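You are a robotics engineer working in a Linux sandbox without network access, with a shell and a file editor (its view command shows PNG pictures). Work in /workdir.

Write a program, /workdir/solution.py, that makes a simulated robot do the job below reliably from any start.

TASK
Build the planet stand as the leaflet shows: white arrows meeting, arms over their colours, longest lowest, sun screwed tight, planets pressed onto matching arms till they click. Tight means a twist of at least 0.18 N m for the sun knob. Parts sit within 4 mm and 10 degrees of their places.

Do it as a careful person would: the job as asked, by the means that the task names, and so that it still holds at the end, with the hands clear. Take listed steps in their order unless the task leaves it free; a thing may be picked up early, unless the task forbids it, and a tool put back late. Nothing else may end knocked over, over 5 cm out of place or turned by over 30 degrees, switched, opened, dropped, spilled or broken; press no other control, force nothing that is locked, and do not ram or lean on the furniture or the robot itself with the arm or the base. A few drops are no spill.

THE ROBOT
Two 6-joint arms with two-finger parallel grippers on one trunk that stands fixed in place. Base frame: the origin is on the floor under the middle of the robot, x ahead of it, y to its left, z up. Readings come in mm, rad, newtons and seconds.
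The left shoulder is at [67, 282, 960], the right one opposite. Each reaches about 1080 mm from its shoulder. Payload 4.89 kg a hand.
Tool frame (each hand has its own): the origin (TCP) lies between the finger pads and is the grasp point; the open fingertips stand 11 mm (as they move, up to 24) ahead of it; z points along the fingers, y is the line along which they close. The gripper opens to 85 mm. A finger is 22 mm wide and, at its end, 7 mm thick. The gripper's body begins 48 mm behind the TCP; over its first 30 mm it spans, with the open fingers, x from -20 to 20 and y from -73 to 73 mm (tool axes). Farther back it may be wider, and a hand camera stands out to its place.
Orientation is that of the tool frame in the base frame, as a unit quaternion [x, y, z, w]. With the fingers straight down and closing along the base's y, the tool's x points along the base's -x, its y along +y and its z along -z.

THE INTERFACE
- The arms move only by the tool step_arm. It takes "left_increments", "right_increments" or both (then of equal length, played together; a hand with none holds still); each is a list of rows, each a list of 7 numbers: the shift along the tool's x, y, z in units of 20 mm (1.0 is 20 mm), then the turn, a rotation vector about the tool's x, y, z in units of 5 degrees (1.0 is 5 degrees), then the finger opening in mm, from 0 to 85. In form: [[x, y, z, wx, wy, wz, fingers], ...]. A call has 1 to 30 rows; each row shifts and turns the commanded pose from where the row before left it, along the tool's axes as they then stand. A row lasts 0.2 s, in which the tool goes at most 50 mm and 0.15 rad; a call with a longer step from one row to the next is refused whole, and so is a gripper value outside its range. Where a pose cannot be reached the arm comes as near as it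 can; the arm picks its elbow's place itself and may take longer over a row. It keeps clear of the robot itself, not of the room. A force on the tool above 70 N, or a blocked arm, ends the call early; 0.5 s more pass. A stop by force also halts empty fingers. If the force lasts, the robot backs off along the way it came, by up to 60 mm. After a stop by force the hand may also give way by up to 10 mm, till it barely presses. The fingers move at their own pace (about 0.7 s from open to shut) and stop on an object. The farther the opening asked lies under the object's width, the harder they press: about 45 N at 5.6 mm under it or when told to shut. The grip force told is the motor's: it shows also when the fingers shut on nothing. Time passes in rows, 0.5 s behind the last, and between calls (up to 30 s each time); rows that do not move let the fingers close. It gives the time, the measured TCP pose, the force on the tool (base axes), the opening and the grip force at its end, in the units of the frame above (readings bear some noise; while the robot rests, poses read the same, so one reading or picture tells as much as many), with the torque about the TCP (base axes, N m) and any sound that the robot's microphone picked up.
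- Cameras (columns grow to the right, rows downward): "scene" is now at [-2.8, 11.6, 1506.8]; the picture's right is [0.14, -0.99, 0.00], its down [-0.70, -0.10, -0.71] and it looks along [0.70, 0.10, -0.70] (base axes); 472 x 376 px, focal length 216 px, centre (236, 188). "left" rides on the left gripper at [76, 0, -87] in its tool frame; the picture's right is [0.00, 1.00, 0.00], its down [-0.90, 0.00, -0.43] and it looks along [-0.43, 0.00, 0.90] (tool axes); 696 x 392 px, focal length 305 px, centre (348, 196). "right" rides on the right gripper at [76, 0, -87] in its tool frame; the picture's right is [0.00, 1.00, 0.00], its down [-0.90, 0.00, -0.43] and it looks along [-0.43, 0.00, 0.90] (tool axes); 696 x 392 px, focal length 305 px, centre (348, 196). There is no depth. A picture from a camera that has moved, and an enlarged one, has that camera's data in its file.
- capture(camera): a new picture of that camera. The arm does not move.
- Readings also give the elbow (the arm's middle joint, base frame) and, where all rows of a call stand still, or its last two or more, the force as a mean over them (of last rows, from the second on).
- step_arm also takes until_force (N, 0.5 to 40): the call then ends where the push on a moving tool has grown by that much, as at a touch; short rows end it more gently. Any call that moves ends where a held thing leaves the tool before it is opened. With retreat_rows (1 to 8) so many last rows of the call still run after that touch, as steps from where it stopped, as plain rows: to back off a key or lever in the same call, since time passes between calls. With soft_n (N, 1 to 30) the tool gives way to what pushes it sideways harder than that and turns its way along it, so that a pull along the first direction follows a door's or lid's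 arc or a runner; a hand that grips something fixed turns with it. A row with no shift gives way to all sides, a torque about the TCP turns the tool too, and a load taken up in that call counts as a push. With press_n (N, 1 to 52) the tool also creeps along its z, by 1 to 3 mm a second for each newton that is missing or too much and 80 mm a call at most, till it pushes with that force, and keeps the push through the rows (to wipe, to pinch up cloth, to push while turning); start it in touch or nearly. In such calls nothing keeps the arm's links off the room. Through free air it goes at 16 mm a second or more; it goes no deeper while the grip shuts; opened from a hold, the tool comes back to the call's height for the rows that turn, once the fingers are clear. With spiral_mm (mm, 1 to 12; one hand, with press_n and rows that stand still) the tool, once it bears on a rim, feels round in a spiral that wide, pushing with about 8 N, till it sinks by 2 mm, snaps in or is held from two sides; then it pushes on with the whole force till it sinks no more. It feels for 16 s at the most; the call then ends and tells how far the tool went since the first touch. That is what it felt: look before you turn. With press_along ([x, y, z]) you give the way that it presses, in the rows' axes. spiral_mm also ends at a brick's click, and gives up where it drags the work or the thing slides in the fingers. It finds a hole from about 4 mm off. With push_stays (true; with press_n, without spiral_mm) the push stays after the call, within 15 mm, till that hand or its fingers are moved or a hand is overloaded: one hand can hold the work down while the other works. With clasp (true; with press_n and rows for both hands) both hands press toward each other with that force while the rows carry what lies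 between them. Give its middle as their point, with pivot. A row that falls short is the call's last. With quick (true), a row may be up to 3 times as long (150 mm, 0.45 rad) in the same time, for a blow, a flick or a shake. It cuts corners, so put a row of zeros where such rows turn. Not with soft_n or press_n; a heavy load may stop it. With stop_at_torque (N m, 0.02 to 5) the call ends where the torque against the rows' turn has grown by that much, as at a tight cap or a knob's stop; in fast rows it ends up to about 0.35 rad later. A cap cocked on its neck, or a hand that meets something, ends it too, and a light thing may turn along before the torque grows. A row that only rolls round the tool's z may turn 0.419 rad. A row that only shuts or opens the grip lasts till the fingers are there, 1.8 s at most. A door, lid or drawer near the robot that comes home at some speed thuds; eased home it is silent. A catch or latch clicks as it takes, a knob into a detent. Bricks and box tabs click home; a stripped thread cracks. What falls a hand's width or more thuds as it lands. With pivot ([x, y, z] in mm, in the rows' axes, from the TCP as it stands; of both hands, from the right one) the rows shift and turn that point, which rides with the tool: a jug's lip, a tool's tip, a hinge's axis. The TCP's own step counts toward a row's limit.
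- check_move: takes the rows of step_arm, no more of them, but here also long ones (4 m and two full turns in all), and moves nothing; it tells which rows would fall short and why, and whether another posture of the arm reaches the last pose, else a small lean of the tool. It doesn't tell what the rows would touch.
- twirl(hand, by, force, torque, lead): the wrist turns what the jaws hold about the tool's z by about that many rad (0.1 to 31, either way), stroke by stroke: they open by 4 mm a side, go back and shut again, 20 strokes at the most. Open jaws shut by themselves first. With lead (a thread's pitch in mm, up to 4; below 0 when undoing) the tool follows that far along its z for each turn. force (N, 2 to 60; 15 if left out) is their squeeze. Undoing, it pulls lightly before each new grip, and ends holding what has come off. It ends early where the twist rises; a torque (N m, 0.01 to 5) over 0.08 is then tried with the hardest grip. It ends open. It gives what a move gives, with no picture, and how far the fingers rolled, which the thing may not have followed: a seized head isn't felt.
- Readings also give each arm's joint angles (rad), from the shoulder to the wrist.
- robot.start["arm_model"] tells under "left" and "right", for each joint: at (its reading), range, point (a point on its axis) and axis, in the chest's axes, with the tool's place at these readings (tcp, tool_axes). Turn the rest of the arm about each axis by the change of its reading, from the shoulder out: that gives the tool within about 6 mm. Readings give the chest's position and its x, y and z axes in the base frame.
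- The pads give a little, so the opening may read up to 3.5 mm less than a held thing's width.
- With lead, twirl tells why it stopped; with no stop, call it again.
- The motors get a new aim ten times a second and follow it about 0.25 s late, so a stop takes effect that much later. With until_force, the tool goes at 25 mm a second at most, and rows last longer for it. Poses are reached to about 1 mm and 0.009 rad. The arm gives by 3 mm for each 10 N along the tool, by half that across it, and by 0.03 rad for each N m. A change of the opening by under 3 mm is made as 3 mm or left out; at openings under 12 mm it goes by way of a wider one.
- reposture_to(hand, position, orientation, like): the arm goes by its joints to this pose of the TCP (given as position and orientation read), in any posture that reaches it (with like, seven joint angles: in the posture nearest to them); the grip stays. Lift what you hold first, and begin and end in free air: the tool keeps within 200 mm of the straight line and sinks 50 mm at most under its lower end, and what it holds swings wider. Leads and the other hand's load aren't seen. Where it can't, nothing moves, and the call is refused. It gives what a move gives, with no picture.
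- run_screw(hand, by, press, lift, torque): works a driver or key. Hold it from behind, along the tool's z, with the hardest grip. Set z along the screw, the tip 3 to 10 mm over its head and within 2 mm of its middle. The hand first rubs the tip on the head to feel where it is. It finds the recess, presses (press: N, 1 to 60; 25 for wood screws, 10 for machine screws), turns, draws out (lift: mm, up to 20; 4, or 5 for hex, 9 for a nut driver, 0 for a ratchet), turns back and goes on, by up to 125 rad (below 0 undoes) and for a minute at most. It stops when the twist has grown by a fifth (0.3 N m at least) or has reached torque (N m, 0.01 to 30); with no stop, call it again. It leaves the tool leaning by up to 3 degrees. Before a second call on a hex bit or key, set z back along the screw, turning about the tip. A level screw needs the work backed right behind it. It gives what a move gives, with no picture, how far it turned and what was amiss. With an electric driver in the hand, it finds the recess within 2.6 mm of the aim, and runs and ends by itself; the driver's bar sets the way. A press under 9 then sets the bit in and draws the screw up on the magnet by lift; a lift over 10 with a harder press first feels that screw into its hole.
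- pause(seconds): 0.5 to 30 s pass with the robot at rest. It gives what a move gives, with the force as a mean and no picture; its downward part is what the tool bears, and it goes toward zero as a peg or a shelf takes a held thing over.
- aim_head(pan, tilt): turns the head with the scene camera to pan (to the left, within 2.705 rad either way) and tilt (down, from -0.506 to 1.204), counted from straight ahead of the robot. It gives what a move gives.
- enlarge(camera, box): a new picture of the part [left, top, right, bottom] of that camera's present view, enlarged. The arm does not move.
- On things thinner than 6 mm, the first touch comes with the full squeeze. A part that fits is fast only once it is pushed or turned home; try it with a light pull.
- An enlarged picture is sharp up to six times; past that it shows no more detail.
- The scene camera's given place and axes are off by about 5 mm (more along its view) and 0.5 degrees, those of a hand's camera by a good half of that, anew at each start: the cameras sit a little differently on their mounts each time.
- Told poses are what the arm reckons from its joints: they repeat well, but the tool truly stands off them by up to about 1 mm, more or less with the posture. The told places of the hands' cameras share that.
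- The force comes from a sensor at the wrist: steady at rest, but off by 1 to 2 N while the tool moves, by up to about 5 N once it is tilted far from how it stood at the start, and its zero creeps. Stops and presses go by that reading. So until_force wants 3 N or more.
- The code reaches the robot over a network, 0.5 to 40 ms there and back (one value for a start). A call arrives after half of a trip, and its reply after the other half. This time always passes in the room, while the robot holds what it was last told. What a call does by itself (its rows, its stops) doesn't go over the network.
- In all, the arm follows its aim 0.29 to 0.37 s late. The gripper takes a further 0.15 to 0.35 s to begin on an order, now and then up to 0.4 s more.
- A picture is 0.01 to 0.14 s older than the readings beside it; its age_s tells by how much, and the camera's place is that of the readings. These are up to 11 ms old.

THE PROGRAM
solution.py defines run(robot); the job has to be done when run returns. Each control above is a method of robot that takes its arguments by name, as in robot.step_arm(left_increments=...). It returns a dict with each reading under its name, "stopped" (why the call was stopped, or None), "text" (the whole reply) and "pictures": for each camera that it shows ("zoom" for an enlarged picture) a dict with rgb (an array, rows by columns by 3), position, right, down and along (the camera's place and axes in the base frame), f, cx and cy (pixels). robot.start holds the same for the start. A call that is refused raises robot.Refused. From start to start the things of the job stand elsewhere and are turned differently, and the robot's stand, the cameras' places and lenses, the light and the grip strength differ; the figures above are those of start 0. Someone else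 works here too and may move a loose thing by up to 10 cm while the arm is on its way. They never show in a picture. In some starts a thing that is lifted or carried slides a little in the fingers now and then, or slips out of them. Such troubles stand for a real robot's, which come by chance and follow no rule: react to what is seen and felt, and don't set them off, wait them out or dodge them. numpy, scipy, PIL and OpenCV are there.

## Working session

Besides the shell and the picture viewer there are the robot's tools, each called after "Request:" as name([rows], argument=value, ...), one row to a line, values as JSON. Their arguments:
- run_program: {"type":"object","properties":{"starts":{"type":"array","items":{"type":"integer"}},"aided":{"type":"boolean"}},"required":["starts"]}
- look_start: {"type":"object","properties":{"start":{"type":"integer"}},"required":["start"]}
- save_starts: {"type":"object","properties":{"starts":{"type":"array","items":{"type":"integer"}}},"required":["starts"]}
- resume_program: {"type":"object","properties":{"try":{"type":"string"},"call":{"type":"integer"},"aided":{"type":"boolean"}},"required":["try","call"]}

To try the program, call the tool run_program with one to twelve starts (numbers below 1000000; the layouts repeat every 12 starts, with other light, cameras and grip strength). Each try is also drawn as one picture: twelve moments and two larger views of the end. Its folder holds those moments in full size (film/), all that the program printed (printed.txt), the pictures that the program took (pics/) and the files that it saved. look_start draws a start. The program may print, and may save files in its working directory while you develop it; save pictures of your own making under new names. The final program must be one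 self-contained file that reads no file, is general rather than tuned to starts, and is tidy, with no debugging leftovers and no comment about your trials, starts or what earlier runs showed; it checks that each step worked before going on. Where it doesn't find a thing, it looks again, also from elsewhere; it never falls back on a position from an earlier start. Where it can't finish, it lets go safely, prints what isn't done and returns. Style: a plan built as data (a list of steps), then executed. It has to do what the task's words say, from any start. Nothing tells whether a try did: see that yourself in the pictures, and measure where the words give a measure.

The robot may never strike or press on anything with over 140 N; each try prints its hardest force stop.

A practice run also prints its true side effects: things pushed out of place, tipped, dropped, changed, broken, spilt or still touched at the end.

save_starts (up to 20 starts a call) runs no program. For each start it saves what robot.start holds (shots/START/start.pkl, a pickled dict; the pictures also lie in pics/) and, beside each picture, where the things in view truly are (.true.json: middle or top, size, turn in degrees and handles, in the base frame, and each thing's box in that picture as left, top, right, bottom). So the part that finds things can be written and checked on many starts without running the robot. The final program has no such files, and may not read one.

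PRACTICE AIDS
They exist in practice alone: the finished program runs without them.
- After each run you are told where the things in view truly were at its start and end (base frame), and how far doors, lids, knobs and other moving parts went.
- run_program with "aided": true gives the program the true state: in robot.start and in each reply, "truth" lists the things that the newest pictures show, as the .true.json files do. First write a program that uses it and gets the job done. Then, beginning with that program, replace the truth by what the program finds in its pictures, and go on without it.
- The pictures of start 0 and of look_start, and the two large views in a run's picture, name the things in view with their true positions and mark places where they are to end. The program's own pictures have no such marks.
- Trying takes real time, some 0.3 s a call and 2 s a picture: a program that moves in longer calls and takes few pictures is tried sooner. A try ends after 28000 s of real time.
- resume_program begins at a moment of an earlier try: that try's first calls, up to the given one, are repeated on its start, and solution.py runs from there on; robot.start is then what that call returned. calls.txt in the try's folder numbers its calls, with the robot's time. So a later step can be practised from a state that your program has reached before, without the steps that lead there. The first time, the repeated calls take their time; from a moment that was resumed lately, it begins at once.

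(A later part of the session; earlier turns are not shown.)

View /workdir/v/a.png

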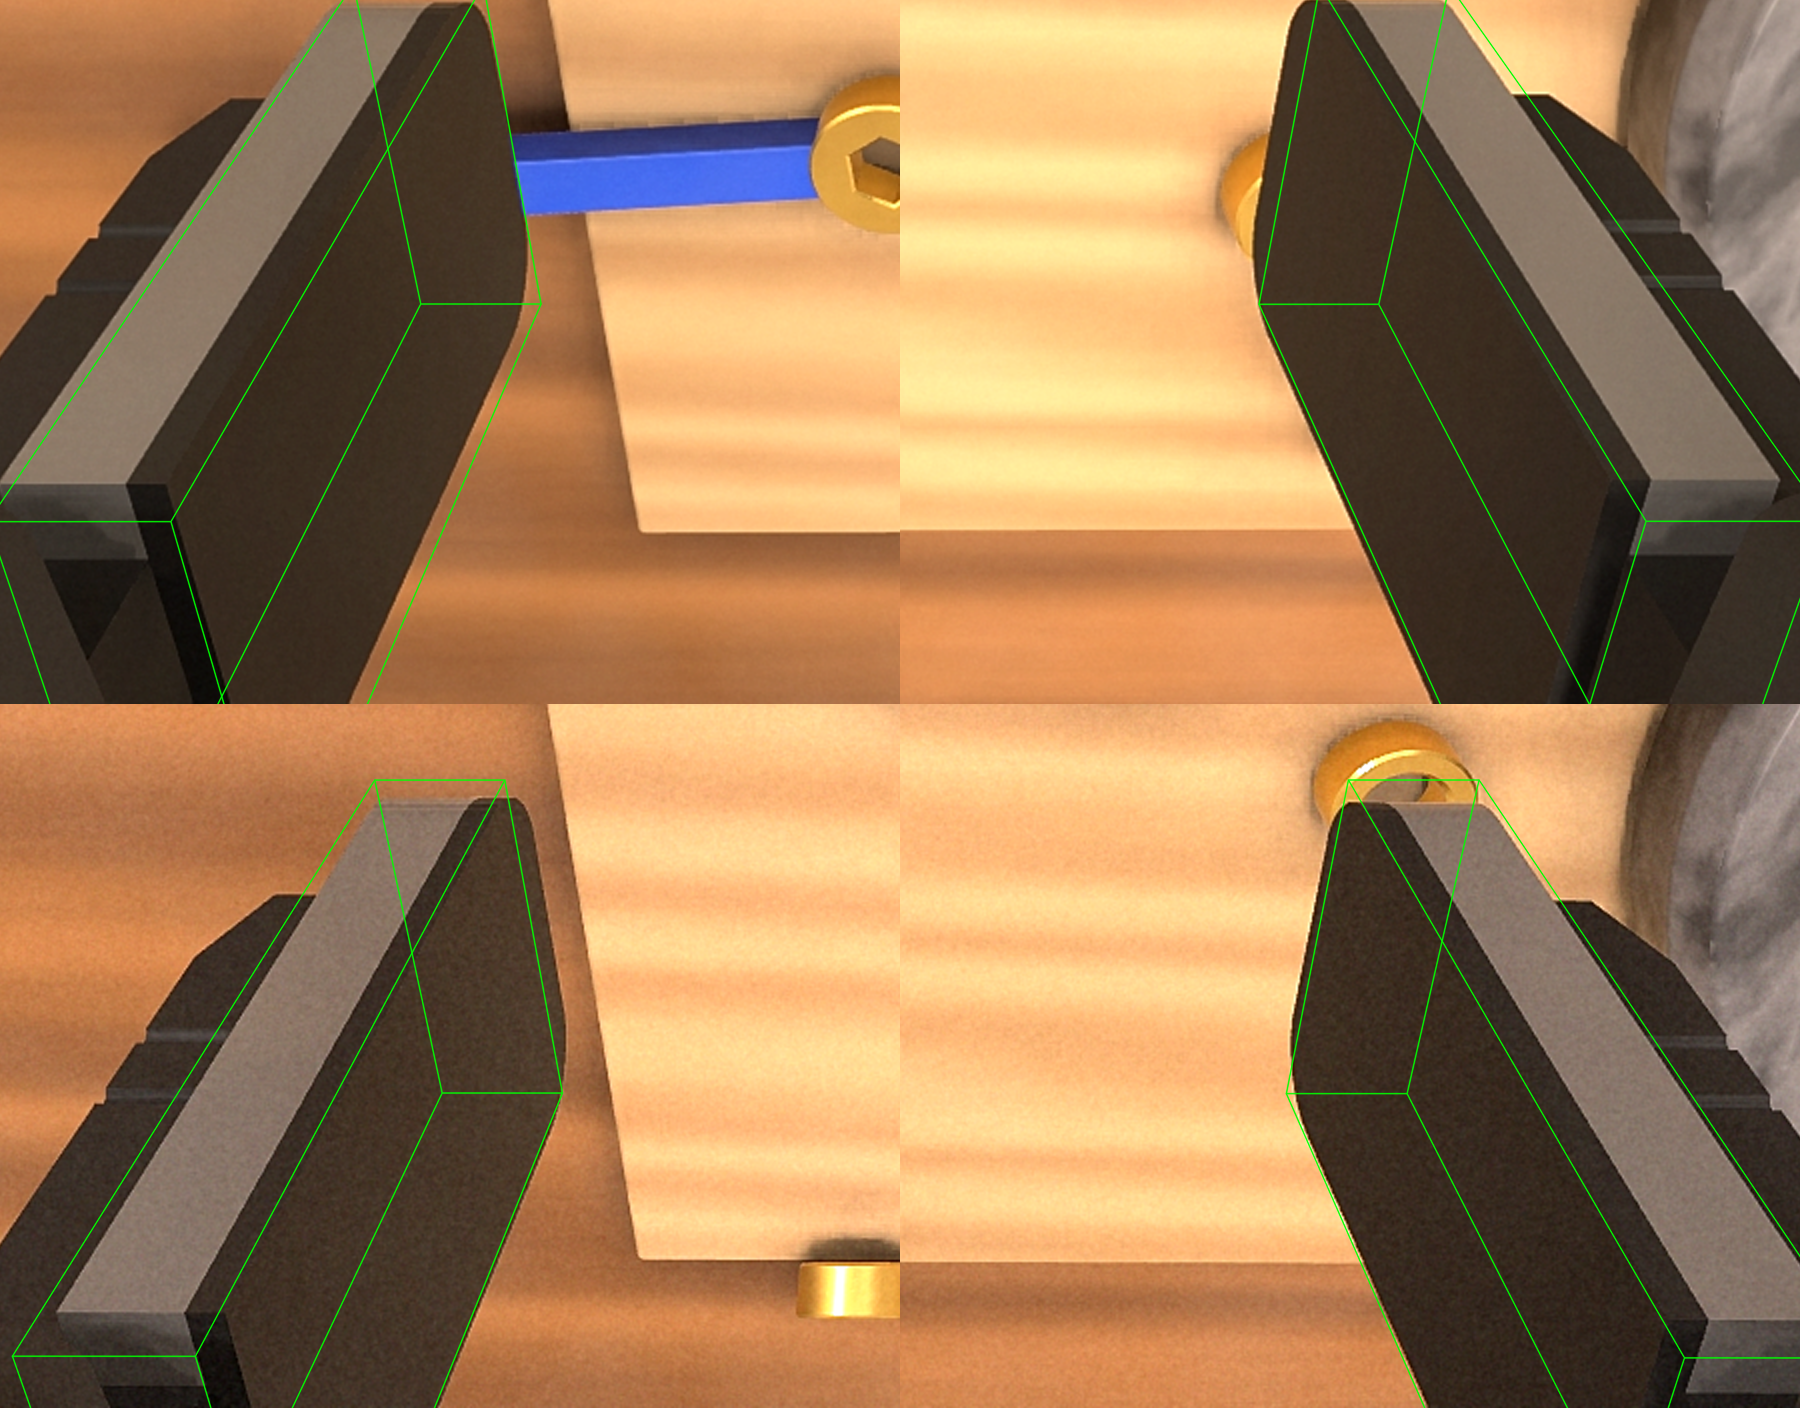

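```bash
cd /workdir && ls -la . dev src runs && cat src/*.py
```

```text
.:
total 48
drwxr-xr-x  9 agent agent 4096 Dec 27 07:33 .
drwxr-xr-x 22 root  root  4096 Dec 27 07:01 ..
drwxr-xr-x  2 agent agent 4096 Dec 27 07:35 dev
-rw-r--r--  1 agent agent  790 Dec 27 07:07 mont.py
drwxr-xr-x  2 agent agent 4096 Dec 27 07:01 pics
drwxr-xr-x 17 agent agent 4096 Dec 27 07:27 runs
drwxr-xr-x 22 agent agent 4096 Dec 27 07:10 shots
-rw-r--r--  1 agent agent 6477 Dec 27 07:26 solution.py
drwxr-xr-x  2 agent agent 4096 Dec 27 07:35 src
drwxr-xr-x  3 agent agent 4096 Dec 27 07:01 start0
drwxr-xr-x  2 agent agent 4096 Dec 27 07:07 v

dev:
total 52
drwxr-xr-x 2 agent agent 4096 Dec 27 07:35 .
drwxr-xr-x 9 agent agent 4096 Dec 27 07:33 ..
-rw-r--r-- 1 agent agent  798 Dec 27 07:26 b1.py
-rw-r--r-- 1 agent agent 3277 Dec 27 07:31 cal.py
-rw-r--r-- 1 agent agent  974 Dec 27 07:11 e1.py
-rw-r--r-- 1 agent agent 1698 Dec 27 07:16 e2.py
-rw-r--r-- 1 agent agent 1419 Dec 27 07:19 e3.py
-rw-r--r-- 1 agent agent 3398 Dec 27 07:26 e4.py
-rw-r--r-- 1 agent agent  809 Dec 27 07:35 eng.py
-rw-r--r-- 1 agent agent 3079 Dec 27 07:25 lib0.py
-rw-r--r-- 1 agent agent 2150 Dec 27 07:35 m1.py
-rw-r--r-- 1 agent agent  847 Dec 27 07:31 ov.py
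-rw-r--r-- 1 agent agent  847 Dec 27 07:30 pic.py

runs:
total 68
drwxr-xr-x 17 agent agent 4096 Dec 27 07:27 .
drwxr-xr-x  9 agent agent 4096 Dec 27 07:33 ..
drwxr-xr-x  3 agent agent 4096 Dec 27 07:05 002_start1
drwxr-xr-x  4 agent agent 4096 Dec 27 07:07 003_start0
drwxr-xr-x  4 agent agent 4096 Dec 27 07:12 005_start0
drwxr-xr-x  4 agent agent 4096 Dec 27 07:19 006_start0
drwxr-xr-x  4 agent agent 4096 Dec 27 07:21 007_start0
drwxr-xr-x  4 agent agent 4096 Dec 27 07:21 007_start1
drwxr-xr-x  4 agent agent 4096 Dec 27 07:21 007_start2
drwxr-xr-x  4 agent agent 4096 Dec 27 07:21 007_start3
drwxr-xr-x  4 agent agent 4096 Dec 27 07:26 008_start1
drwxr-xr-x  4 agent agent 4096 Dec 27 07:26 008_start3
drwxr-xr-x  4 agent agent 4096 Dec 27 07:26 008_start5
drwxr-xr-x  4 agent agent 4096 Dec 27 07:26 008_start8
drwxr-xr-x  4 agent agent 4096 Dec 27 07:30 009_start1
drwxr-xr-x  4 agent agent 4096 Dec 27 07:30 009_start3
drwxr-xr-x  4 agent agent 4096 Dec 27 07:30 009_start5

src:
total 32
drwxr-xr-x 2 agent agent 4096 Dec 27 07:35 .
drwxr-xr-x 9 agent agent 4096 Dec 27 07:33 ..
-rw-r--r-- 1 agent agent 2457 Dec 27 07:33 a_geometry.py
-rw-r--r-- 1 agent agent 5126 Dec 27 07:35 b_shapes.py
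-rw-r--r-- 1 agent agent 1468 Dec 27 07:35 c_parts.py
-rw-r--r-- 1 agent agent 7386 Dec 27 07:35 d_fit.py
"""Builds the planet stand: dial, five arms with spacers, sun knob, five planets.

Lengths are in mm, forces in N, angles in degrees.  A frame is a 4x4 matrix.
"""
from dataclasses import dataclass, field, replace

import cv2
import numpy as np
from scipy.ndimage import gaussian_filter1d, map_coordinates
from scipy.spatial.transform import Rotation

# --------------------------------------------------------------------------
# Frames
# --------------------------------------------------------------------------

UP = np.array([0.0, 0.0, 1.0])


def frame(place=(0, 0, 0), axes=None):
    result = np.eye(4)
    result[:3, 3] = place
    if axes is not None:
        result[:3, :3] = axes
    return result


def turn(vector):
    """The rotation matrix of a rotation vector in degrees."""
    return Rotation.from_rotvec(np.radians(vector)).as_matrix()


def turn_between(first, second):
    """The rotation vector in degrees that takes one set of axes to another."""
    return np.degrees(Rotation.from_matrix(second[:3, :3] @ first[:3, :3].T).as_rotvec())


def inverse(pose):
    return frame(-pose[:3, :3].T @ pose[:3, 3], pose[:3, :3].T)


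def carry(pose, points):
    return np.asarray(points, float) @ pose[:3, :3].T + pose[:3, 3]


def shifted(pose, shift):
    return frame(pose[:3, 3] + shift, pose[:3, :3])


def raised(pose, height):
    return shifted(pose, height * UP)


def turned(pose, vector, pivot=None):
    """The pose turned about a pivot (its own origin if none is given)."""
    pivot = pose[:3, 3] if pivot is None else pivot
    rotation = turn(vector)
    return frame(pivot + rotation @ (pose[:3, 3] - pivot), rotation @ pose[:3, :3])


def unit(vectors):
    return vectors / np.maximum(np.linalg.norm(vectors, axis=-1, keepdims=True), 1e-9)


def heading(degrees):
    radians = np.radians(degrees)
    return np.stack([np.cos(radians), np.sin(radians), np.zeros_like(radians)], -1)


def bearing(vector):
    return float(np.degrees(np.arctan2(vector[1], vector[0])))


def wrapped(degrees):
    return (degrees + 180) % 360 - 180


def swing(first, second):
    """The shortest rotation vector that takes one direction to another."""
    axis = np.cross(first, second)
    return unit(axis) * np.degrees(np.arctan2(np.linalg.norm(axis), np.dot(first, second)))


def tilt_of(pose):
    return float(np.degrees(np.arccos(np.clip(pose[2, 2], -1, 1))))


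def level(place, yaw=0.0):
    return frame(place, turn(yaw * UP))


# --------------------------------------------------------------------------
# Shapes
# --------------------------------------------------------------------------

def line_samples(start, end, spacing):
    """Points along a straight edge, each with the edge's direction: rows of six."""
    count = int(np.clip(round(np.linalg.norm(end - start) / spacing), 1, 40))
    points = start + np.outer((np.arange(count) + 0.5) / count, end - start)
    return np.hstack([points, np.tile(unit(end - start), (count, 1))])


def circle_samples(centre, radius, spacing, axes=np.eye(3)):
    count = int(np.clip(2 * np.pi * radius / spacing, 12, 96))
    angles = np.arange(count) * 360 / count
    return np.hstack([centre + radius * heading(angles) @ axes.T, heading(angles + 90) @ axes.T])


@dataclass
class Prism:
    """A round, oblong (4 sides) or hexagonal solid along z; outline lists (radius, z) upward."""
    colour: str
    outline: list
    sides: int = 0
    at: tuple = (0.0, 0.0)
    longer: float = 0.0
    hole: "Prism" = None

    def beside(self, points):
        x, y = abs(points[..., 0] - self.at[0]), abs(points[..., 1] - self.at[1])
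        if self.sides == 6:
            across = np.maximum(x, 0.5 * x + 0.866 * y)
        elif self.sides == 4:
            across = np.maximum(x - self.longer, y)
        else:
            across = np.hypot(x, y)
        radii, heights = np.transpose(self.outline)
        return across - np.interp(points[..., 2], heights, radii)

    def distance(self, points):
        z = points[..., 2]
        result = np.maximum(self.beside(points), np.maximum(self.outline[0][1] - z, z - self.outline[-1][1]))
        return result if self.hole is None else np.maximum(result, -self.hole.beside(points))

    def upright_edges(self, radius, z, eye):
        """Where the upright edges, or a round solid's flanks as seen from the eye, pass at height z."""
        if self.sides == 4:
            flat = np.array([[1, 1, 0], [-1, 1, 0], [-1, -1, 0], [1, -1, 0]]) * [radius + self.longer, radius, 0]
        elif self.sides == 6:
            flat = heading(np.arange(30.0, 390, 60)) * radius / 0.866
        else:
            toward = eye[:2] - self.at
            half = np.degrees(np.arccos(min(radius / max(np.linalg.norm(toward), 1e-6), 1.0)))
            flat = heading(bearing(toward) + np.array([-half, half])) * radius
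        return flat + [*self.at, z]

    def edges(self, eye, spacing):
        rings = [self.upright_edges(radius, z, eye) for radius, z in self.outline]
        found = [line_samples(a, b, spacing) for low, high in zip(rings, rings[1:])
                 for a, b in zip(low, high) if np.linalg.norm(b - a) > spacing / 2]
        for ring, (radius, z) in zip(rings, self.outline):
            if self.sides:
                found += [line_samples(a, b, spacing) for a, b in zip(ring, np.roll(ring, 1, 0))]
            else:
                found.append(circle_samples(np.array([*self.at, z]), radius, spacing))
        return np.vstack(found + ([self.hole.edges(eye, spacing)] if self.hole else []))

    def skin(self):
        """Points that outline the solid from every side."""
        solid = replace(self, hole=None)
        eyes = 1e4 * heading(np.array([0.0] if self.sides else [0.0, 60.0, 120.0]))
        return np.unique(np.vstack([solid.edges(eye, 4.0)[:, :3] for eye in eyes]).round(2), axis=0)


@dataclass
class Ball:
    colour: str
    radius: float

    def distance(self, points):
        return np.linalg.norm(points, axis=-1) - self.radius

    def edges(self, eye, spacing):
        share = self.radius / np.linalg.norm(eye)
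        return circle_samples(eye * share ** 2, self.radius * np.sqrt(1 - share ** 2), spacing / 2,
                              turn(swing(UP, unit(eye))))

    def skin(self):
        return np.vstack([circle_samples(z * self.radius * UP, self.radius * np.sqrt(1 - z * z), 5.0)[:, :3]
                          for z in np.sin(np.radians(np.arange(-80, 81, 20)))])


def disc(colour, radius, low, high, chamfer=0.0, **more):
    outline = [(radius - chamfer, low), (radius, low + chamfer), (radius, high - chamfer), (radius - chamfer, high)]
    return Prism(colour, outline if chamfer else outline[1:3], **more)


def block(colour, xs, ys, zs):
    half_x, half_y = abs(xs[1] - xs[0]) / 2, abs(ys[1] - ys[0]) / 2
    return Prism(colour, [(half_y, min(zs)), (half_y, max(zs))], 4, (np.mean(xs), np.mean(ys)), half_x - half_y)


@dataclass(eq=False)
class Body:
    """Solids that move together."""
    name: str
    solids: list
    pose: np.ndarray = field(default_factory=frame)
    skin: np.ndarray = None

    def __post_init__(self):
        if self.skin is None:
            self.skin = np.vstack([solid.skin() for solid in self.solids])

    @property
    def place(self):
        return self.pose[:3, 3]

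    def at(self, pose):
        return replace(self, pose=pose)

    def points(self):
        return carry(self.pose, self.skin)

    def distance(self, points):
        local = carry(inverse(self.pose), points)
        return np.min([solid.distance(local) for solid in self.solids], axis=0)


# --------------------------------------------------------------------------
# The kit's parts.  A ring's origin is the middle of its hole, a knob's the
# middle of its ball; z is up when it is in place, x is along an arm or arrow.
# --------------------------------------------------------------------------

ARM_LENGTHS = {"blue": 122.0, "orange": 104.0, "red": 88.0, "green": 72.0, "grey": 56.0}
PLANET_RADII = {"grey": 12.0, "green": 14.0, "red": 13.0, "orange": 16.5, "blue": 15.5}
SUN_RADIUS = 20.0


def make_spacer():
    hole = Prism("brass", [(8.5, -5), (7.5, -4), (7.5, 4), (8.5, 5)])
    return Body("spacer", [disc("brass", 12.5, -5, 5, 0.6, hole=hole)])


def make_arm(colour):
    length = ARM_LENGTHS[colour]
    return Body(f"{colour} arm", [
        disc("brass", 14, -5, 5, hole=disc("brass", 6.3, -5, 5, sides=6)),
        block(colour, (12, length + 7), (-6, 6), (-5, 3)),
        disc("brass", 6, 3, 17, at=(length, 0)),
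        Prism("brass", [(2.5, 17), (2.5, 23), (1.5, 24.5)], at=(length, 0))])


def make_planet(colour):
    radius = PLANET_RADII[colour]
    return Body(f"{colour} planet", [Ball(colour, radius), disc("brass", 7, -radius - 7.5, -radius + 1.5, 0.5)])


def make_sun():
    return Body("sun", [Ball("brass", SUN_RADIUS), disc("brass", 13, -30, -16, 0.5)])


def make_dial():
    hole = disc("brass", 6.3, -8, 5, sides=6)
    return Body("dial", [disc("brass", 17, -5, 5, hole=hole), disc("navy", 81.5, -8, -5, hole=hole)])


# --------------------------------------------------------------------------
# Pictures, and fitting a body's edges to them
# --------------------------------------------------------------------------

class View:
    """A picture with the frame of its camera (x right, y down, z along the view)."""

    def __init__(self, picture, correction=np.eye(4)):
        axes = np.array([picture["right"], picture["down"], picture["along"]], float).T
        self.told = frame(picture["position"], Rotation.from_matrix(axes).as_matrix())
        self.pose = self.told @ correction
        self.focal = picture["f"]
        self.centre = np.array([picture["cx"], picture["cy"]]) - 0.5
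        self.rgb = np.asarray(picture["rgb"], np.float32)
        self.size = np.array(self.rgb.shape[1::-1])
        logs = np.log(cv2.GaussianBlur(self.rgb, (0, 0), 0.8) + 25)
        self.tones = logs @ np.array([[0.33, 1.5, 0], [0.33, -1.5, 1.2], [0.33, 0, -1.2]], np.float32)

    @property
    def eye(self):
        return self.pose[:3, 3]

    def project(self, points):
        local = carry(inverse(self.pose), points)
        return self.centre + self.focal * local[..., :2] / np.maximum(local[..., 2:], 1e-3)

    def shows(self, pixels, margin=0):
        return np.all((pixels >= margin) & (pixels <= self.size - 1 - margin), axis=-1)

    def on_plane(self, pixels, height):
        """The points at this height that the pixels show."""
        flat = (np.asarray(pixels, float) - self.centre) / self.focal
        rays = np.concatenate([flat, np.ones_like(flat[..., :1])], -1) @ self.pose[:3, :3].T
        return self.eye + rays * (height - self.eye[2]) / np.minimum(rays[..., 2:], -1e-3)

    def pixels_per_mm(self, place):
        return self.focal / np.linalg.norm(place - self.eye)


def sample(image, pixels):
    flat = pixels.astype(np.float32).reshape(len(pixels), -1, 2)
    values = cv2.remap(image, flat[..., 0], flat[..., 1], cv2.INTER_LINEAR, borderMode=cv2.BORDER_REPLICATE)
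    return values.reshape(pixels.shape[:-1] + image.shape[2:])


def hidden(points, eye, bodies):
    """Which points have one of the bodies between them and the eye."""
    rays = points[:, None] + np.geomspace(0.4, 110, 44)[:, None] * unit(eye - points)[:, None]
    return np.any([body.distance(rays).min(1) < -0.05 for body in bodies], axis=0)


def visible_edges(body, view, others):
    """The body's edge points that a view shows, their pixels and the edges' normals there."""
    eye = carry(inverse(body.pose), view.eye)
    spacing = max(0.8, 7 / view.pixels_per_mm(body.place))
    edges = np.vstack([solid.edges(eye, spacing) for solid in body.solids])
    points = carry(body.pose, edges[:, :3])
    pixels = view.project(points)
    along = view.project(points + 0.1 * edges[:, 3:] @ body.pose[:3, :3].T) - pixels
    keep = view.shows(pixels, 4) & (np.linalg.norm(along, axis=1) > 0.02 * view.pixels_per_mm(body.place))
    keep[keep] = ~hidden(points[keep], view.eye, [body, *others])
    return points[keep], pixels[keep], unit(along[keep])[:, ::-1] * [1, -1]


def nudged(pose, step):
    """The pose shifted by step[:3] and turned by step[3:], both in its own axes."""
    return pose @ frame(step[:3], turn(step[3:]))


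def edge_profiles(body, views, others, span):
    """For each visible edge point: the edge strength across it, and its pixel shift per step of the pose."""
    strengths, slopes = [], []
    offsets = np.arange(-span, span + 1)
    for view in views:
        points, pixels, normals = visible_edges(body, view, others)
        if len(points) == 0:
            continue
        across = pixels[:, None] + offsets[:, None] * normals[:, None]
        tones = sum(sample(view.tones, across + side * normals[:, None, ::-1] * [1, -1]) for side in (-2, 0, 2)) / 3
        strengths.append(np.linalg.norm(gaussian_filter1d(tones, 0.8, axis=1, order=1, mode="nearest"), axis=2))
        local = carry(inverse(body.pose), points)
        moved = [view.project(carry(nudged(body.pose, 0.01 * step), local)) for step in np.eye(6)]
        slopes.append(np.stack([((new - pixels) * normals).sum(1) / 0.01 for new in moved], 1))
    if not strengths:
        return np.zeros((0, len(offsets))), np.zeros((0, 6))
    return np.vstack(strengths), np.vstack(slopes)


def search_step(strengths, slopes, spread, offset, rng):
    """The step of the pose that puts most edge points on edges; offset is the way already gone."""
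    span = strengths.shape[1] // 2
    merit = strengths / (strengths + 0.04)
    merit = merit - 0.7 * gaussian_filter1d(merit, 5, axis=1, mode="nearest")
    rows = np.arange(len(merit))[:, None]
    steps = np.vstack([np.zeros(6), rng.normal(size=(1500, 6)) * spread])
    for blur in (4.0, 3.0, 2.0, 1.5, 1.0, 0.7, 0.5, 0.5):
        smooth = gaussian_filter1d(merit, blur, axis=1, mode="constant")
        columns = np.clip(np.rint(slopes @ steps.T).astype(int) + span, 0, 2 * span)
        scores = smooth[rows, columns].mean(0) * blur ** 0.5 - 0.002 * (((steps + offset) / spread) ** 2).sum(1)
        best = steps[np.argsort(-scores)[:40]]
        information = slopes.T @ slopes / len(slopes) / (0.45 * blur) ** 2 + np.diag(4 / spread ** 2)
        jitter = rng.normal(size=(40, 20, 6)) @ np.linalg.cholesky(np.linalg.inv(information)).T
        steps = np.vstack([best, (best[:, None] + jitter).reshape(-1, 6)])
    return best[0]


def polish_step(strengths, slopes, spread, offset):
    """A least-squares step toward the nearest edges, and the share of edge points that have one."""
    span = strengths.shape[1] // 2
    rows = np.arange(len(strengths))
    peaks = (strengths[:, 1:-1] >= strengths[:, :-2]) & (strengths[:, 1:-1] >= strengths[:, 2:])
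    liking = peaks * strengths[:, 1:-1] * np.exp(-0.5 * (np.arange(1 - span, span) / 1.8) ** 2)
    best = liking.argmax(1) + 1
    before, top, after = (strengths[rows, best + side] for side in (-1, 0, 1))
    misses = best - span + np.clip(0.5 * (before - after) / np.minimum(before - 2 * top + after, -1e-9), -0.5, 0.5)
    trust = (liking.max(1) > 0) * top ** 2 / (top ** 2 + 0.03 ** 2)
    step = np.zeros(6)
    for _ in range(6):
        weights = trust / (1 + (misses - slopes @ step) ** 2) ** 2 / 4
        step = np.linalg.solve(slopes.T * weights @ slopes + np.diag(1 / spread ** 2),
                               slopes.T @ (weights * misses) - offset / spread ** 2)
    return step, float(np.mean((abs(misses - slopes @ step) < 1.5) & (trust > 0.15)))


def fit(body, views, spread, others=()):
    """Moves the body onto the edges in the views; returns it and the share of its edges found.

    spread holds how far off its pose may be: three shifts and three turns, in the body's axes.
    """
    spread = np.maximum(np.array(spread, float), 1e-3)
    rng = np.random.default_rng(0)
    offset, share = np.zeros(6), 0.0
    for search in (1.0, 0.4, None, None, None):
        strengths, slopes = edge_profiles(body, views, others, 60 if search else 6)
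        if len(slopes) < 15:
            return body, 0.0
        if search:
            some = rng.permutation(len(slopes))[:400]
            step = search_step(strengths[some], slopes[some], spread * search, offset * search ** 2, rng)
        else:
            step, share = polish_step(strengths, slopes, spread, offset)
        body, offset = body.at(nudged(body.pose, step)), offset + step
    return body, share
```

```bash
cd /workdir && cat dev/eng.py dev/m1.py dev/cal.py dev/pic.py dev/lib0.py dev/e4.py mont.py
```

```text
import sys,glob,pickle,json,time
sys.path.insert(0,'/workdir'); sys.path.insert(0,'/workdir/dev')
for f in sorted(glob.glob('/workdir/src/*.py')):
    exec(compile(open(f).read(),f,'exec'))
from mont import mont
def pk(f): return pickle.load(open(f,'rb'))
def over(view,bodies,S=2,others=(),crop=None,gain=1.0,size=None):
    im=cv2.resize(cv2.convertScaleAbs(view.rgb[:,:,::-1],alpha=gain),None,fx=S,fy=S,interpolation=cv2.INTER_CUBIC)
    for b in bodies:
        P,uv,n=visible_edges(b,view,others)
        for q in uv: cv2.circle(im,tuple(np.round(((q+.5)*S-.5)*16).astype(int)),int(12 if S>=1.5 else 6),(0,255,0),-1,cv2.LINE_AA,4)
    if crop is not None:
        c=(view.project(np.array(crop))+.5)*S; w,h=size or (300,300)
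        im=cv2.getRectSubPix(im,(w,h),(float(c[0]),float(c[1])))
    return im
from eng import *
import cal
def corr(x): return frame(x[:3],turn(np.degrees(x[3:6])))
def objs(run):
    for l in open(run+'/log.txt'):
        if l.startswith('obj'):
            i=int(l.split()[1]); yield i,eval(l.split(' ',2)[2])
def guess(x):
    n=x['name']; c=np.array(x['centre'],float); col=n.split()[0]
    if 'spacer' in n: b=make_spacer(); return b.at(frame(c,turn(x['tilt']*heading(np.array(-90.)))))
    if 'arm' in n:
        b=make_arm(col); L=x['size'][0]; return b.at(level(c-heading(np.array(x['yaw']))*(L/2-14)-[0,0,10],x['yaw']))
    if 'dial' in n: return make_dial().at(level(c+[0,0,1.5],x['yaw']))
    b=make_sun() if 'sun' in n else make_planet(col)
    return b.at(frame(c))
def dataset():
    for s in (1,3,5):
        run=f'runs/009_start{s}'; C={h:corr(cal.calib(run,h)) for h in('left','right')}; seen=set()
        for i,x in objs(run):
            nm=f"{x['name'].replace(' ','_')}{i}"
            if nm in seen: continue
            seen.add(nm); h='right' if 'arm' in nm or 'spacer' in nm else 'left'
            yield s,nm,x,[View(pk(f'{run}/p_{nm}_{k}.pkl'),C[h]) for k in(0,1)]
def best(x,V):
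    b=guess(x); res=[]
    if 'spacer' in x['name']: c=[b.at(frame(b.place,turn(x['tilt']*heading(np.array(a*1.))))) for a in ((0,90,180,270) if x['tilt'] else (0,))]
    elif isinstance(b.solids[0],Ball):
        c=[]
        for a in range(0,360,45):
            R=turn(x['tilt']*heading(np.array(a*1.))); c.append(b.at(frame(b.place+R[:,2]*(5 if 'sun' in x['name'] else 3.75),R)))
    else: c=[b]
    for g in c: res.append(fit(g,V,[1.5,1.5,1.5,8,8,3] if len(c)>1 else [1.5,1.5,1.5,2,2,3]))
    return max(res,key=lambda r:r[1])
if __name__=='__main__':
    ims=[];out=[]
    for s,nm,x,V in dataset():
        t=time.time(); b,q=best(x,V); out.append((s,nm,x,b.pose))
        print(s,nm,x['centre'],x['yaw'],x['tilt'],'->',b.place.round(1),round(bearing(b.pose[:3,0]),1),round(tilt_of(b.pose),1),round(q,2),round(time.time()-t,1))
        if s==1 or 'sun' in nm:
            for v in V: ims.append(over(v,[b],1.6,crop=b.place,size=(440,440)))
    pickle.dump(out,open('dev/m1.pkl','wb')); mont(ims[:16],'v/a.png',4)
import sys; sys.path.insert(0,'dev')
from pic import *
from scipy.optimize import least_squares
from scipy.spatial.transform import Rotation as Rot
def axes(p):
    M=np.array([p['right'],p['down'],p['along']]).T
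    u,s,v=np.linalg.svd(M); return u@v
def fix(p,x):
    q=dict(p); M=axes(p); q['position']=p['position']+M@x[:3]; M=M@Rot.from_rotvec(x[3:6]).as_matrix()
    q['right'],q['down'],q['along']=M.T; return q
def tri(p):
    g=p['rgb'].astype(np.float32); b=g.min(2); 
    m=((g[...,2]>0.62*g[...,0])&(b>100)).astype(np.uint8)
    m=cv2.morphologyEx(m,cv2.MORPH_OPEN,np.ones((3,3)))
    n,l,st,c=cv2.connectedComponentsWithStats(m)
    k=1+np.argmax([b[l==i].mean()*min(1,st[i,4]/800) for i in range(1,n)])
    hi=np.median(b[l==k]); lo=np.median(b[(cv2.dilate((l==k).astype(np.uint8),np.ones((15,15)))>0)&(l!=k)])
    S=6; B=cv2.resize(b,None,fx=S,fy=S,interpolation=cv2.INTER_CUBIC)>(hi+lo)/2
    B&=cv2.resize(cv2.dilate((l==k).astype(np.uint8),np.ones((7,7))),None,fx=S,fy=S,interpolation=cv2.INTER_NEAREST)>0
    c=max(cv2.findContours(B.astype(np.uint8),cv2.RETR_EXTERNAL,cv2.CHAIN_APPROX_NONE)[0],key=len)[:,0].astype(np.float32)
    T=cv2.minEnclosingTriangle(c[:,None])[1][:,0]; L=[]
    for i in range(3):
        a,bb=T[i],T[(i+1)%3]; t=(bb-a)/np.linalg.norm(bb-a); s=(c-a)@t/np.linalg.norm(bb-a); d=np.abs((c-a)@[-t[1],t[0]])
        pts=c[(d<3*S)&(s>.15)&(s<.85)]; v=cv2.fitLine(pts,cv2.DIST_HUBER,0,.01,.01).ravel(); L.append(np.cross([v[2],v[3],1],[v[2]+v[0],v[3]+v[1],1]))
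    C=np.array([np.cross(L[i],L[i-1]) for i in range(3)]); return (C[:,:2]/C[:,2:]+.5)/S
def back(p,uv,z):
    uv=np.atleast_2d(uv); d=p['along']+np.outer(uv[:,0]-p['cx'],p['right'])/p['f']+np.outer(uv[:,1]-p['cy'],p['down'])/p['f']
    return p['position']+d*((z-p['position'][2])/d[:,2:])
def calib(run,h,v=False):
    ps=[pk(f'{run}/p_{h}_arrow{k}.pkl') for k in range(6)]; obs=[]
    for p in ps:
        uv=tri(p); W=back(p,uv,769); i=np.argmax(W[:,0]); o=[j for j in range(3) if j!=i]; o.sort(key=lambda j:W[j,1]); obs.append(uv[[i]+o])
    W0=back(ps[0],obs[0],769)
    def res(x):
        W=np.c_[x[6:12].reshape(3,2),np.full(3,x[12])]
        r=[((proj(fix(p,x),W)-o)*np.linalg.norm(W[0]-p['position'])/p['f']).ravel() for p,o in zip(ps,obs)]
        return np.r_[np.concatenate(r),x[:3]/3*.2,x[3:6]/.005*.2]
    s=least_squares(res,np.r_[np.zeros(6),W0[:,:2].ravel(),769],x_scale=np.r_[1,1,1,.003,.003,.003,np.ones(7)])
    if v: print(run,h,np.round(s.x[:3],2),np.round(np.degrees(s.x[3:6]),2),np.round(s.x[6:],2),'rms',s.fun[:36].std().round(3))
    return s.x
if __name__=='__main__':
    for s in(1,3,5):
        for h in('left','right'): calib(f'runs/009_start{s}',h,True)
    p=pk('runs/009_start1/p_left_arrow0.pkl'); st=p['state']; R=Rot.from_quat(st['left_orientation']).as_matrix()
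    print(R.T@(p['position']-st['left_position']),R.T@axes(p))
    p=pk('runs/009_start3/p_right_arrow0.pkl'); st=p['state']; R=Rot.from_quat(st['right_orientation']).as_matrix()
    print(R.T@(p['position']-st['right_position']),R.T@axes(p))
    for s in range(12):
        st=pk(f'shots/{s}/start.pkl');p=st['pictures']['left'];R=Rot.from_quat(st['left_orientation']).as_matrix()
        print(np.round(R.T@(p['position']-st['left_position']),1),np.round(R.T@p['along'],3))
import json,cv2,numpy as np
def load(f):
    f=f.rsplit('.',1)[0] if f.endswith(('.png','.json')) else f
    d=json.load(open(f+'.json')); d={k:(np.array(v) if isinstance(v,list) else v) for k,v in d.items()}
    d['rgb']=cv2.imread(f+'.png')[:,:,::-1].copy(); return d
def proj(p,P):
    d=np.asarray(P,float)-p['position']; z=d@p['along']
    return np.stack([p['cx']+p['f']*(d@p['right'])/z,p['cy']+p['f']*(d@p['down'])/z],-1)
import pickle,glob,sys
sys.path.insert(0,'/workdir')
from mont import mont
def pk(f): return pickle.load(open(f,'rb'))
def show(fs,out='v/a.png',cols=4,scale=0.6):
    ims=[]
    for f in fs:
        im=pk(f)['rgb'][:,:,::-1].copy(); im=cv2.resize(im,None,fx=scale,fy=scale,interpolation=cv2.INTER_AREA)
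        cv2.putText(im,f.split('/')[-1][2:-4],(3,12),0,0.4,(0,255,255),1); ims.append(im)
    mont(ims,out,cols)
import numpy as np, cv2, pickle, time, os
from scipy.spatial.transform import Rotation as Rot
def rz(d): return Rot.from_euler('z',d,degrees=True).as_matrix()
def ry(d): return Rot.from_euler('y',d,degrees=True).as_matrix()
def rx(d): return Rot.from_euler('x',d,degrees=True).as_matrix()
DOWN=np.diag([-1.,1,-1])
def tool(yaw=0,tilt=0,side=0):
    "yaw about vertical; tilt>0: fingers lean away from the camera side (camera goes lower)"
    return rz(yaw)@ry(-tilt)@rx(side)@DOWN
LOG=open("log.txt","w")
def print(*a):
    LOG.write(" ".join(map(str,a))+"\n"); LOG.flush()
class R:
    def __init__(s,robot):
        s.r=robot; s.last=robot.start; s.open={'left':85,'right':85}; s.n=0
    def pose(s,h): return np.array(s.last[h+'_position'],float),Rot.from_quat(s.last[h+'_orientation']).as_matrix()
    def rows(s,h,p,Rm,step=40,astep=0.13,p0=None,R0=None):
        if p0 is None: p0,R0=s.pose(h)
        p=np.array(p,float)
        rv=Rot.from_matrix(R0.T@Rm).as_rotvec()
        n=max(1,int(np.ceil(max(np.linalg.norm(p-p0)/step,np.linalg.norm(rv)/astep))))
        out=[];Rc=R0
        for i in range(n):
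            out.append([*(Rc.T@(p-p0)/n/20),*(np.degrees(rv)/n/5),s.open[h]])
            Rc=Rc@Rot.from_rotvec(rv/n).as_matrix()
        return [[float(x) for x in r] for r in out]
    def go(s,h,p,Rm=None,step=40,astep=0.13,**kw):
        if Rm is None: Rm=s.pose(h)[1]
        rows=s.rows(h,p,Rm,step,astep)
        for i in range(0,len(rows),30):
            s.last=s.r.step_arm(**{h+'_increments':rows[i:i+30]},**kw)
            if s.last['stopped']: break
        q,Rq=s.pose(h)
        print('go',h,np.round(p,1),'err',np.round(q-p,1),np.round(np.degrees(Rot.from_matrix(Rq@Rm.T).as_rotvec()),2),'F',s.last[h+'_contact_force'],'w',s.last[h+'_width'],'stop',s.last['stopped'],'t',s.last['time_s'],s.last.get('sound',''))
        return s.last
    def grip(s,h,w,n=1):
        s.open[h]=w
        s.last=s.r.step_arm(**{h+'_increments':[[0,0,0,0,0,0,w]]*n})
        print('grip',w,s.last[h+'_width'],s.last[h+'_grasp_force'],s.last[h+'_contact_force'],s.last['time_s'])
    def save(s,pic,name,h=None):
        d=dict(pic); d['state']={k:v for k,v in s.last.items() if k not in('pictures','text')}
        pickle.dump(d,open(f'p_{name}.pkl','wb'))
    def cap(s,c,name=None):
        r=s.r.capture(camera=c); p=r['pictures'][c]; s.cam=getattr(s,'cam',{}); s.cam[c]=p
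        if name: s.save(p,name)
        return p
    def zoom(s,c,P,size,name=None):
        p=s.cap(c); d=np.array(P)-p['position']; z=d@p['along']
        u=p['cx']+p['f']*(d@p['right'])/z; v=p['cy']+p['f']*(d@p['down'])/z
        H,W=p['rgb'].shape[:2]
        hh=max(size/2*p['f']/z,H/12); hw=hh*W/H
        u=np.clip(u,hw,W-hw); v=np.clip(v,hh,H-hh)
        r=s.r.enlarge(camera=c,box=[int(u-hw),int(v-hh),int(u+hw),int(v+hh)]); q=r['pictures']['zoom']
        if name: s.save(q,name)
        return q
    def lookat(s,h,P,dist,yaw,tilt,off=0):
        Rm=tool(yaw,tilt); al=Rm@np.array([-0.43,0,0.903])
        cam=np.array(P)-dist*al
        return s.go(h,cam-Rm@np.array([76,0,-87.]),Rm)
import json
def run(robot):
    b=R(robot)
    T={}
    def note(r):
        t=r.get('truth')
        if isinstance(t,dict): t=t.get('things',t)
        for x in t or []:
            T[(x['name'],tuple(x['centre']))]=x
    note(robot.start)
    def Z(h,P,size,name):
        p=b.camof(h); d=np.array(P)-p[0]; z=d@p[3]
        u=348+304.8*(d@p[1])/z; v=196+304.8*(d@p[2])/z
        hh=max(size/2*304.8/z,392/12); hw=hh*696/392
        u=np.clip(u,hw,696-hw); v=np.clip(v,hh,392-hh)
        r=robot.enlarge(camera=h,box=[int(u-hw),int(v-hh),int(u+hw),int(v+hh)]); note(r)
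        b.save(r['pictures']['zoom'],name)
    def camof(h):
        p,Rm=b.pose(h)
        return p+Rm@[76,0,-87],Rm@[0,1,0],Rm@[-0.903,0,-0.43],Rm@[-0.43,0,0.903]
    b.camof=camof
    b.go('left',[400,440,1100],tool(0,0)); b.go('right',[400,-440,1100],tool(0,0))
    b.last=robot.aim_head(pan=0.05,tilt=0.72); 
    p=b.cap('scene','scene')
    for i,y in enumerate((420,60,-300)):
        q=b.zoom('scene',[830,y,750],400,f'scene{i}')
    r=robot.capture(camera='scene'); note(r)
    dial=[x for x in T.values() if x['name']=='zodiac dial'][0]; D=np.array(dial['centre'])
    for h,s in(('right',-1),('left',1)):
        b.go(h,[720,s*260,980],tool(0,0)); b.grip(h,85)
        note(robot.capture(camera=h))
        p,Rm=b.pose(h)
        Z(h,p+Rm@[0,0,0],70,h+'_fing')
        Z(h,p+Rm@[0,42,0],40,h+'_fingp'); Z(h,p+Rm@[0,-42,0],40,h+'_fingm')
        b.go(h,[700,60,980],tool(0,0)); note(robot.capture(camera=h))
        B=np.array([910,135,824]) if D[0]>950 else np.array([860,35,824])
        A=np.array([B[0]-90,B[1],769])
        for k,(yaw,tilt,side) in enumerate([(0,0,0),(-90,0,20),(-140,-20,10),(0,25,0),(90,0,-20),(140,-20,-10)]):
            if abs(yaw-b.__dict__.get('yaw',0))>100:
                b.go(h,b.pose(h)[0],tool((yaw+b.yaw)/2,0))
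            b.yaw=yaw
            Rm=tool(yaw,tilt,side); d=Rm@np.array([-0.55,0,0.835])
            cam=A-d*260; tcp=cam-Rm@[76,0,-87]
            if tcp[2]<950: cam=cam+d/d[2]*(950-tcp[2]); tcp=cam-Rm@[76,0,-87]
            b.go(h,tcp,Rm); b.grip(h,85)
            Z(h,A,40,f'{h}_arrow{k}')
            if k in(0,3,5): Z(h,[B[0],B[1],888],40,f'{h}_post{k}')
            if k in(0,): Z(h,[B[0],B[1],769],220,f'{h}_base{k}')
        b.go(h,[700,60,980],tool(70,0)); b.go(h,[700,s*260,980],tool(0,0)); b.yaw=0
        things=[x for x in T.values() if x['centre'][0]<915 and (('arm' in x['name'] or 'spacer' in x['name'])==(h=='right')) and 'stand' not in x['name']]
        sp=sorted([x for x in things if 'spacer' in x['name']],key=lambda x:-x['tilt'])
        things=[x for x in things if 'spacer' not in x['name']][:4 if h=='left' else 2]+sp[:2]
        for i,x in enumerate(things):
            P=np.array(x['centre']); size=max(x['size'])*(1.15 if max(x['size'])>60 else 1.4)
            for k,tilt in enumerate((15,-15)):
                Rm=tool(0,tilt); d=Rm@np.array([-0.43,0,0.903])
                far=abs(P[1]-B[1])>190 or P[0]<720
                cam=P-d*(230 if far else 300); tcp=cam-Rm@[76,0,-87]
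                if k==0: b.go(h,[*b.pose(h)[0][:2],960]); b.go(h,[*tcp[:2],960],Rm)
                b.go(h,tcp,Rm); b.grip(h,85)
                Z(h,P,size,f"{x['name'].replace(' ','_')}{i}_{k}")
                print('obj',i,x)
        b.go(h,[*b.pose(h)[0][:2],980]); b.go(h,[400,s*440,1100],tool(0,0))
    json.dump(list(T.values()),open('truth.json','w'))
import sys,cv2,numpy as np
def mont(files,out,cols=2,scale=1.0,label=True):
    ims=[]
    for f in files:
        im=cv2.imread(f) if isinstance(f,str) else f
        if scale!=1: im=cv2.resize(im,None,fx=scale,fy=scale,interpolation=cv2.INTER_AREA if scale<1 else cv2.INTER_CUBIC)
        im=im.copy()
        if label and isinstance(f,str): cv2.putText(im,f.split('/')[-1][:-4],(3,12),0,0.4,(0,255,255),1)
        ims.append(im)
    h=max(i.shape[0] for i in ims); w=max(i.shape[1] for i in ims)
    rows=(len(ims)+cols-1)//cols
    M=np.zeros((rows*h,cols*w,3),np.uint8)
    for k,i in enumerate(ims): M[k//cols*h:k//cols*h+i.shape[0],k%cols*w:k%cols*w+i.shape[1]]=i
    cv2.imwrite(out,M)
if __name__=='__main__':
    mont(sys.argv[4:],sys.argv[1],int(sys.argv[2]),float(sys.argv[3]))
```

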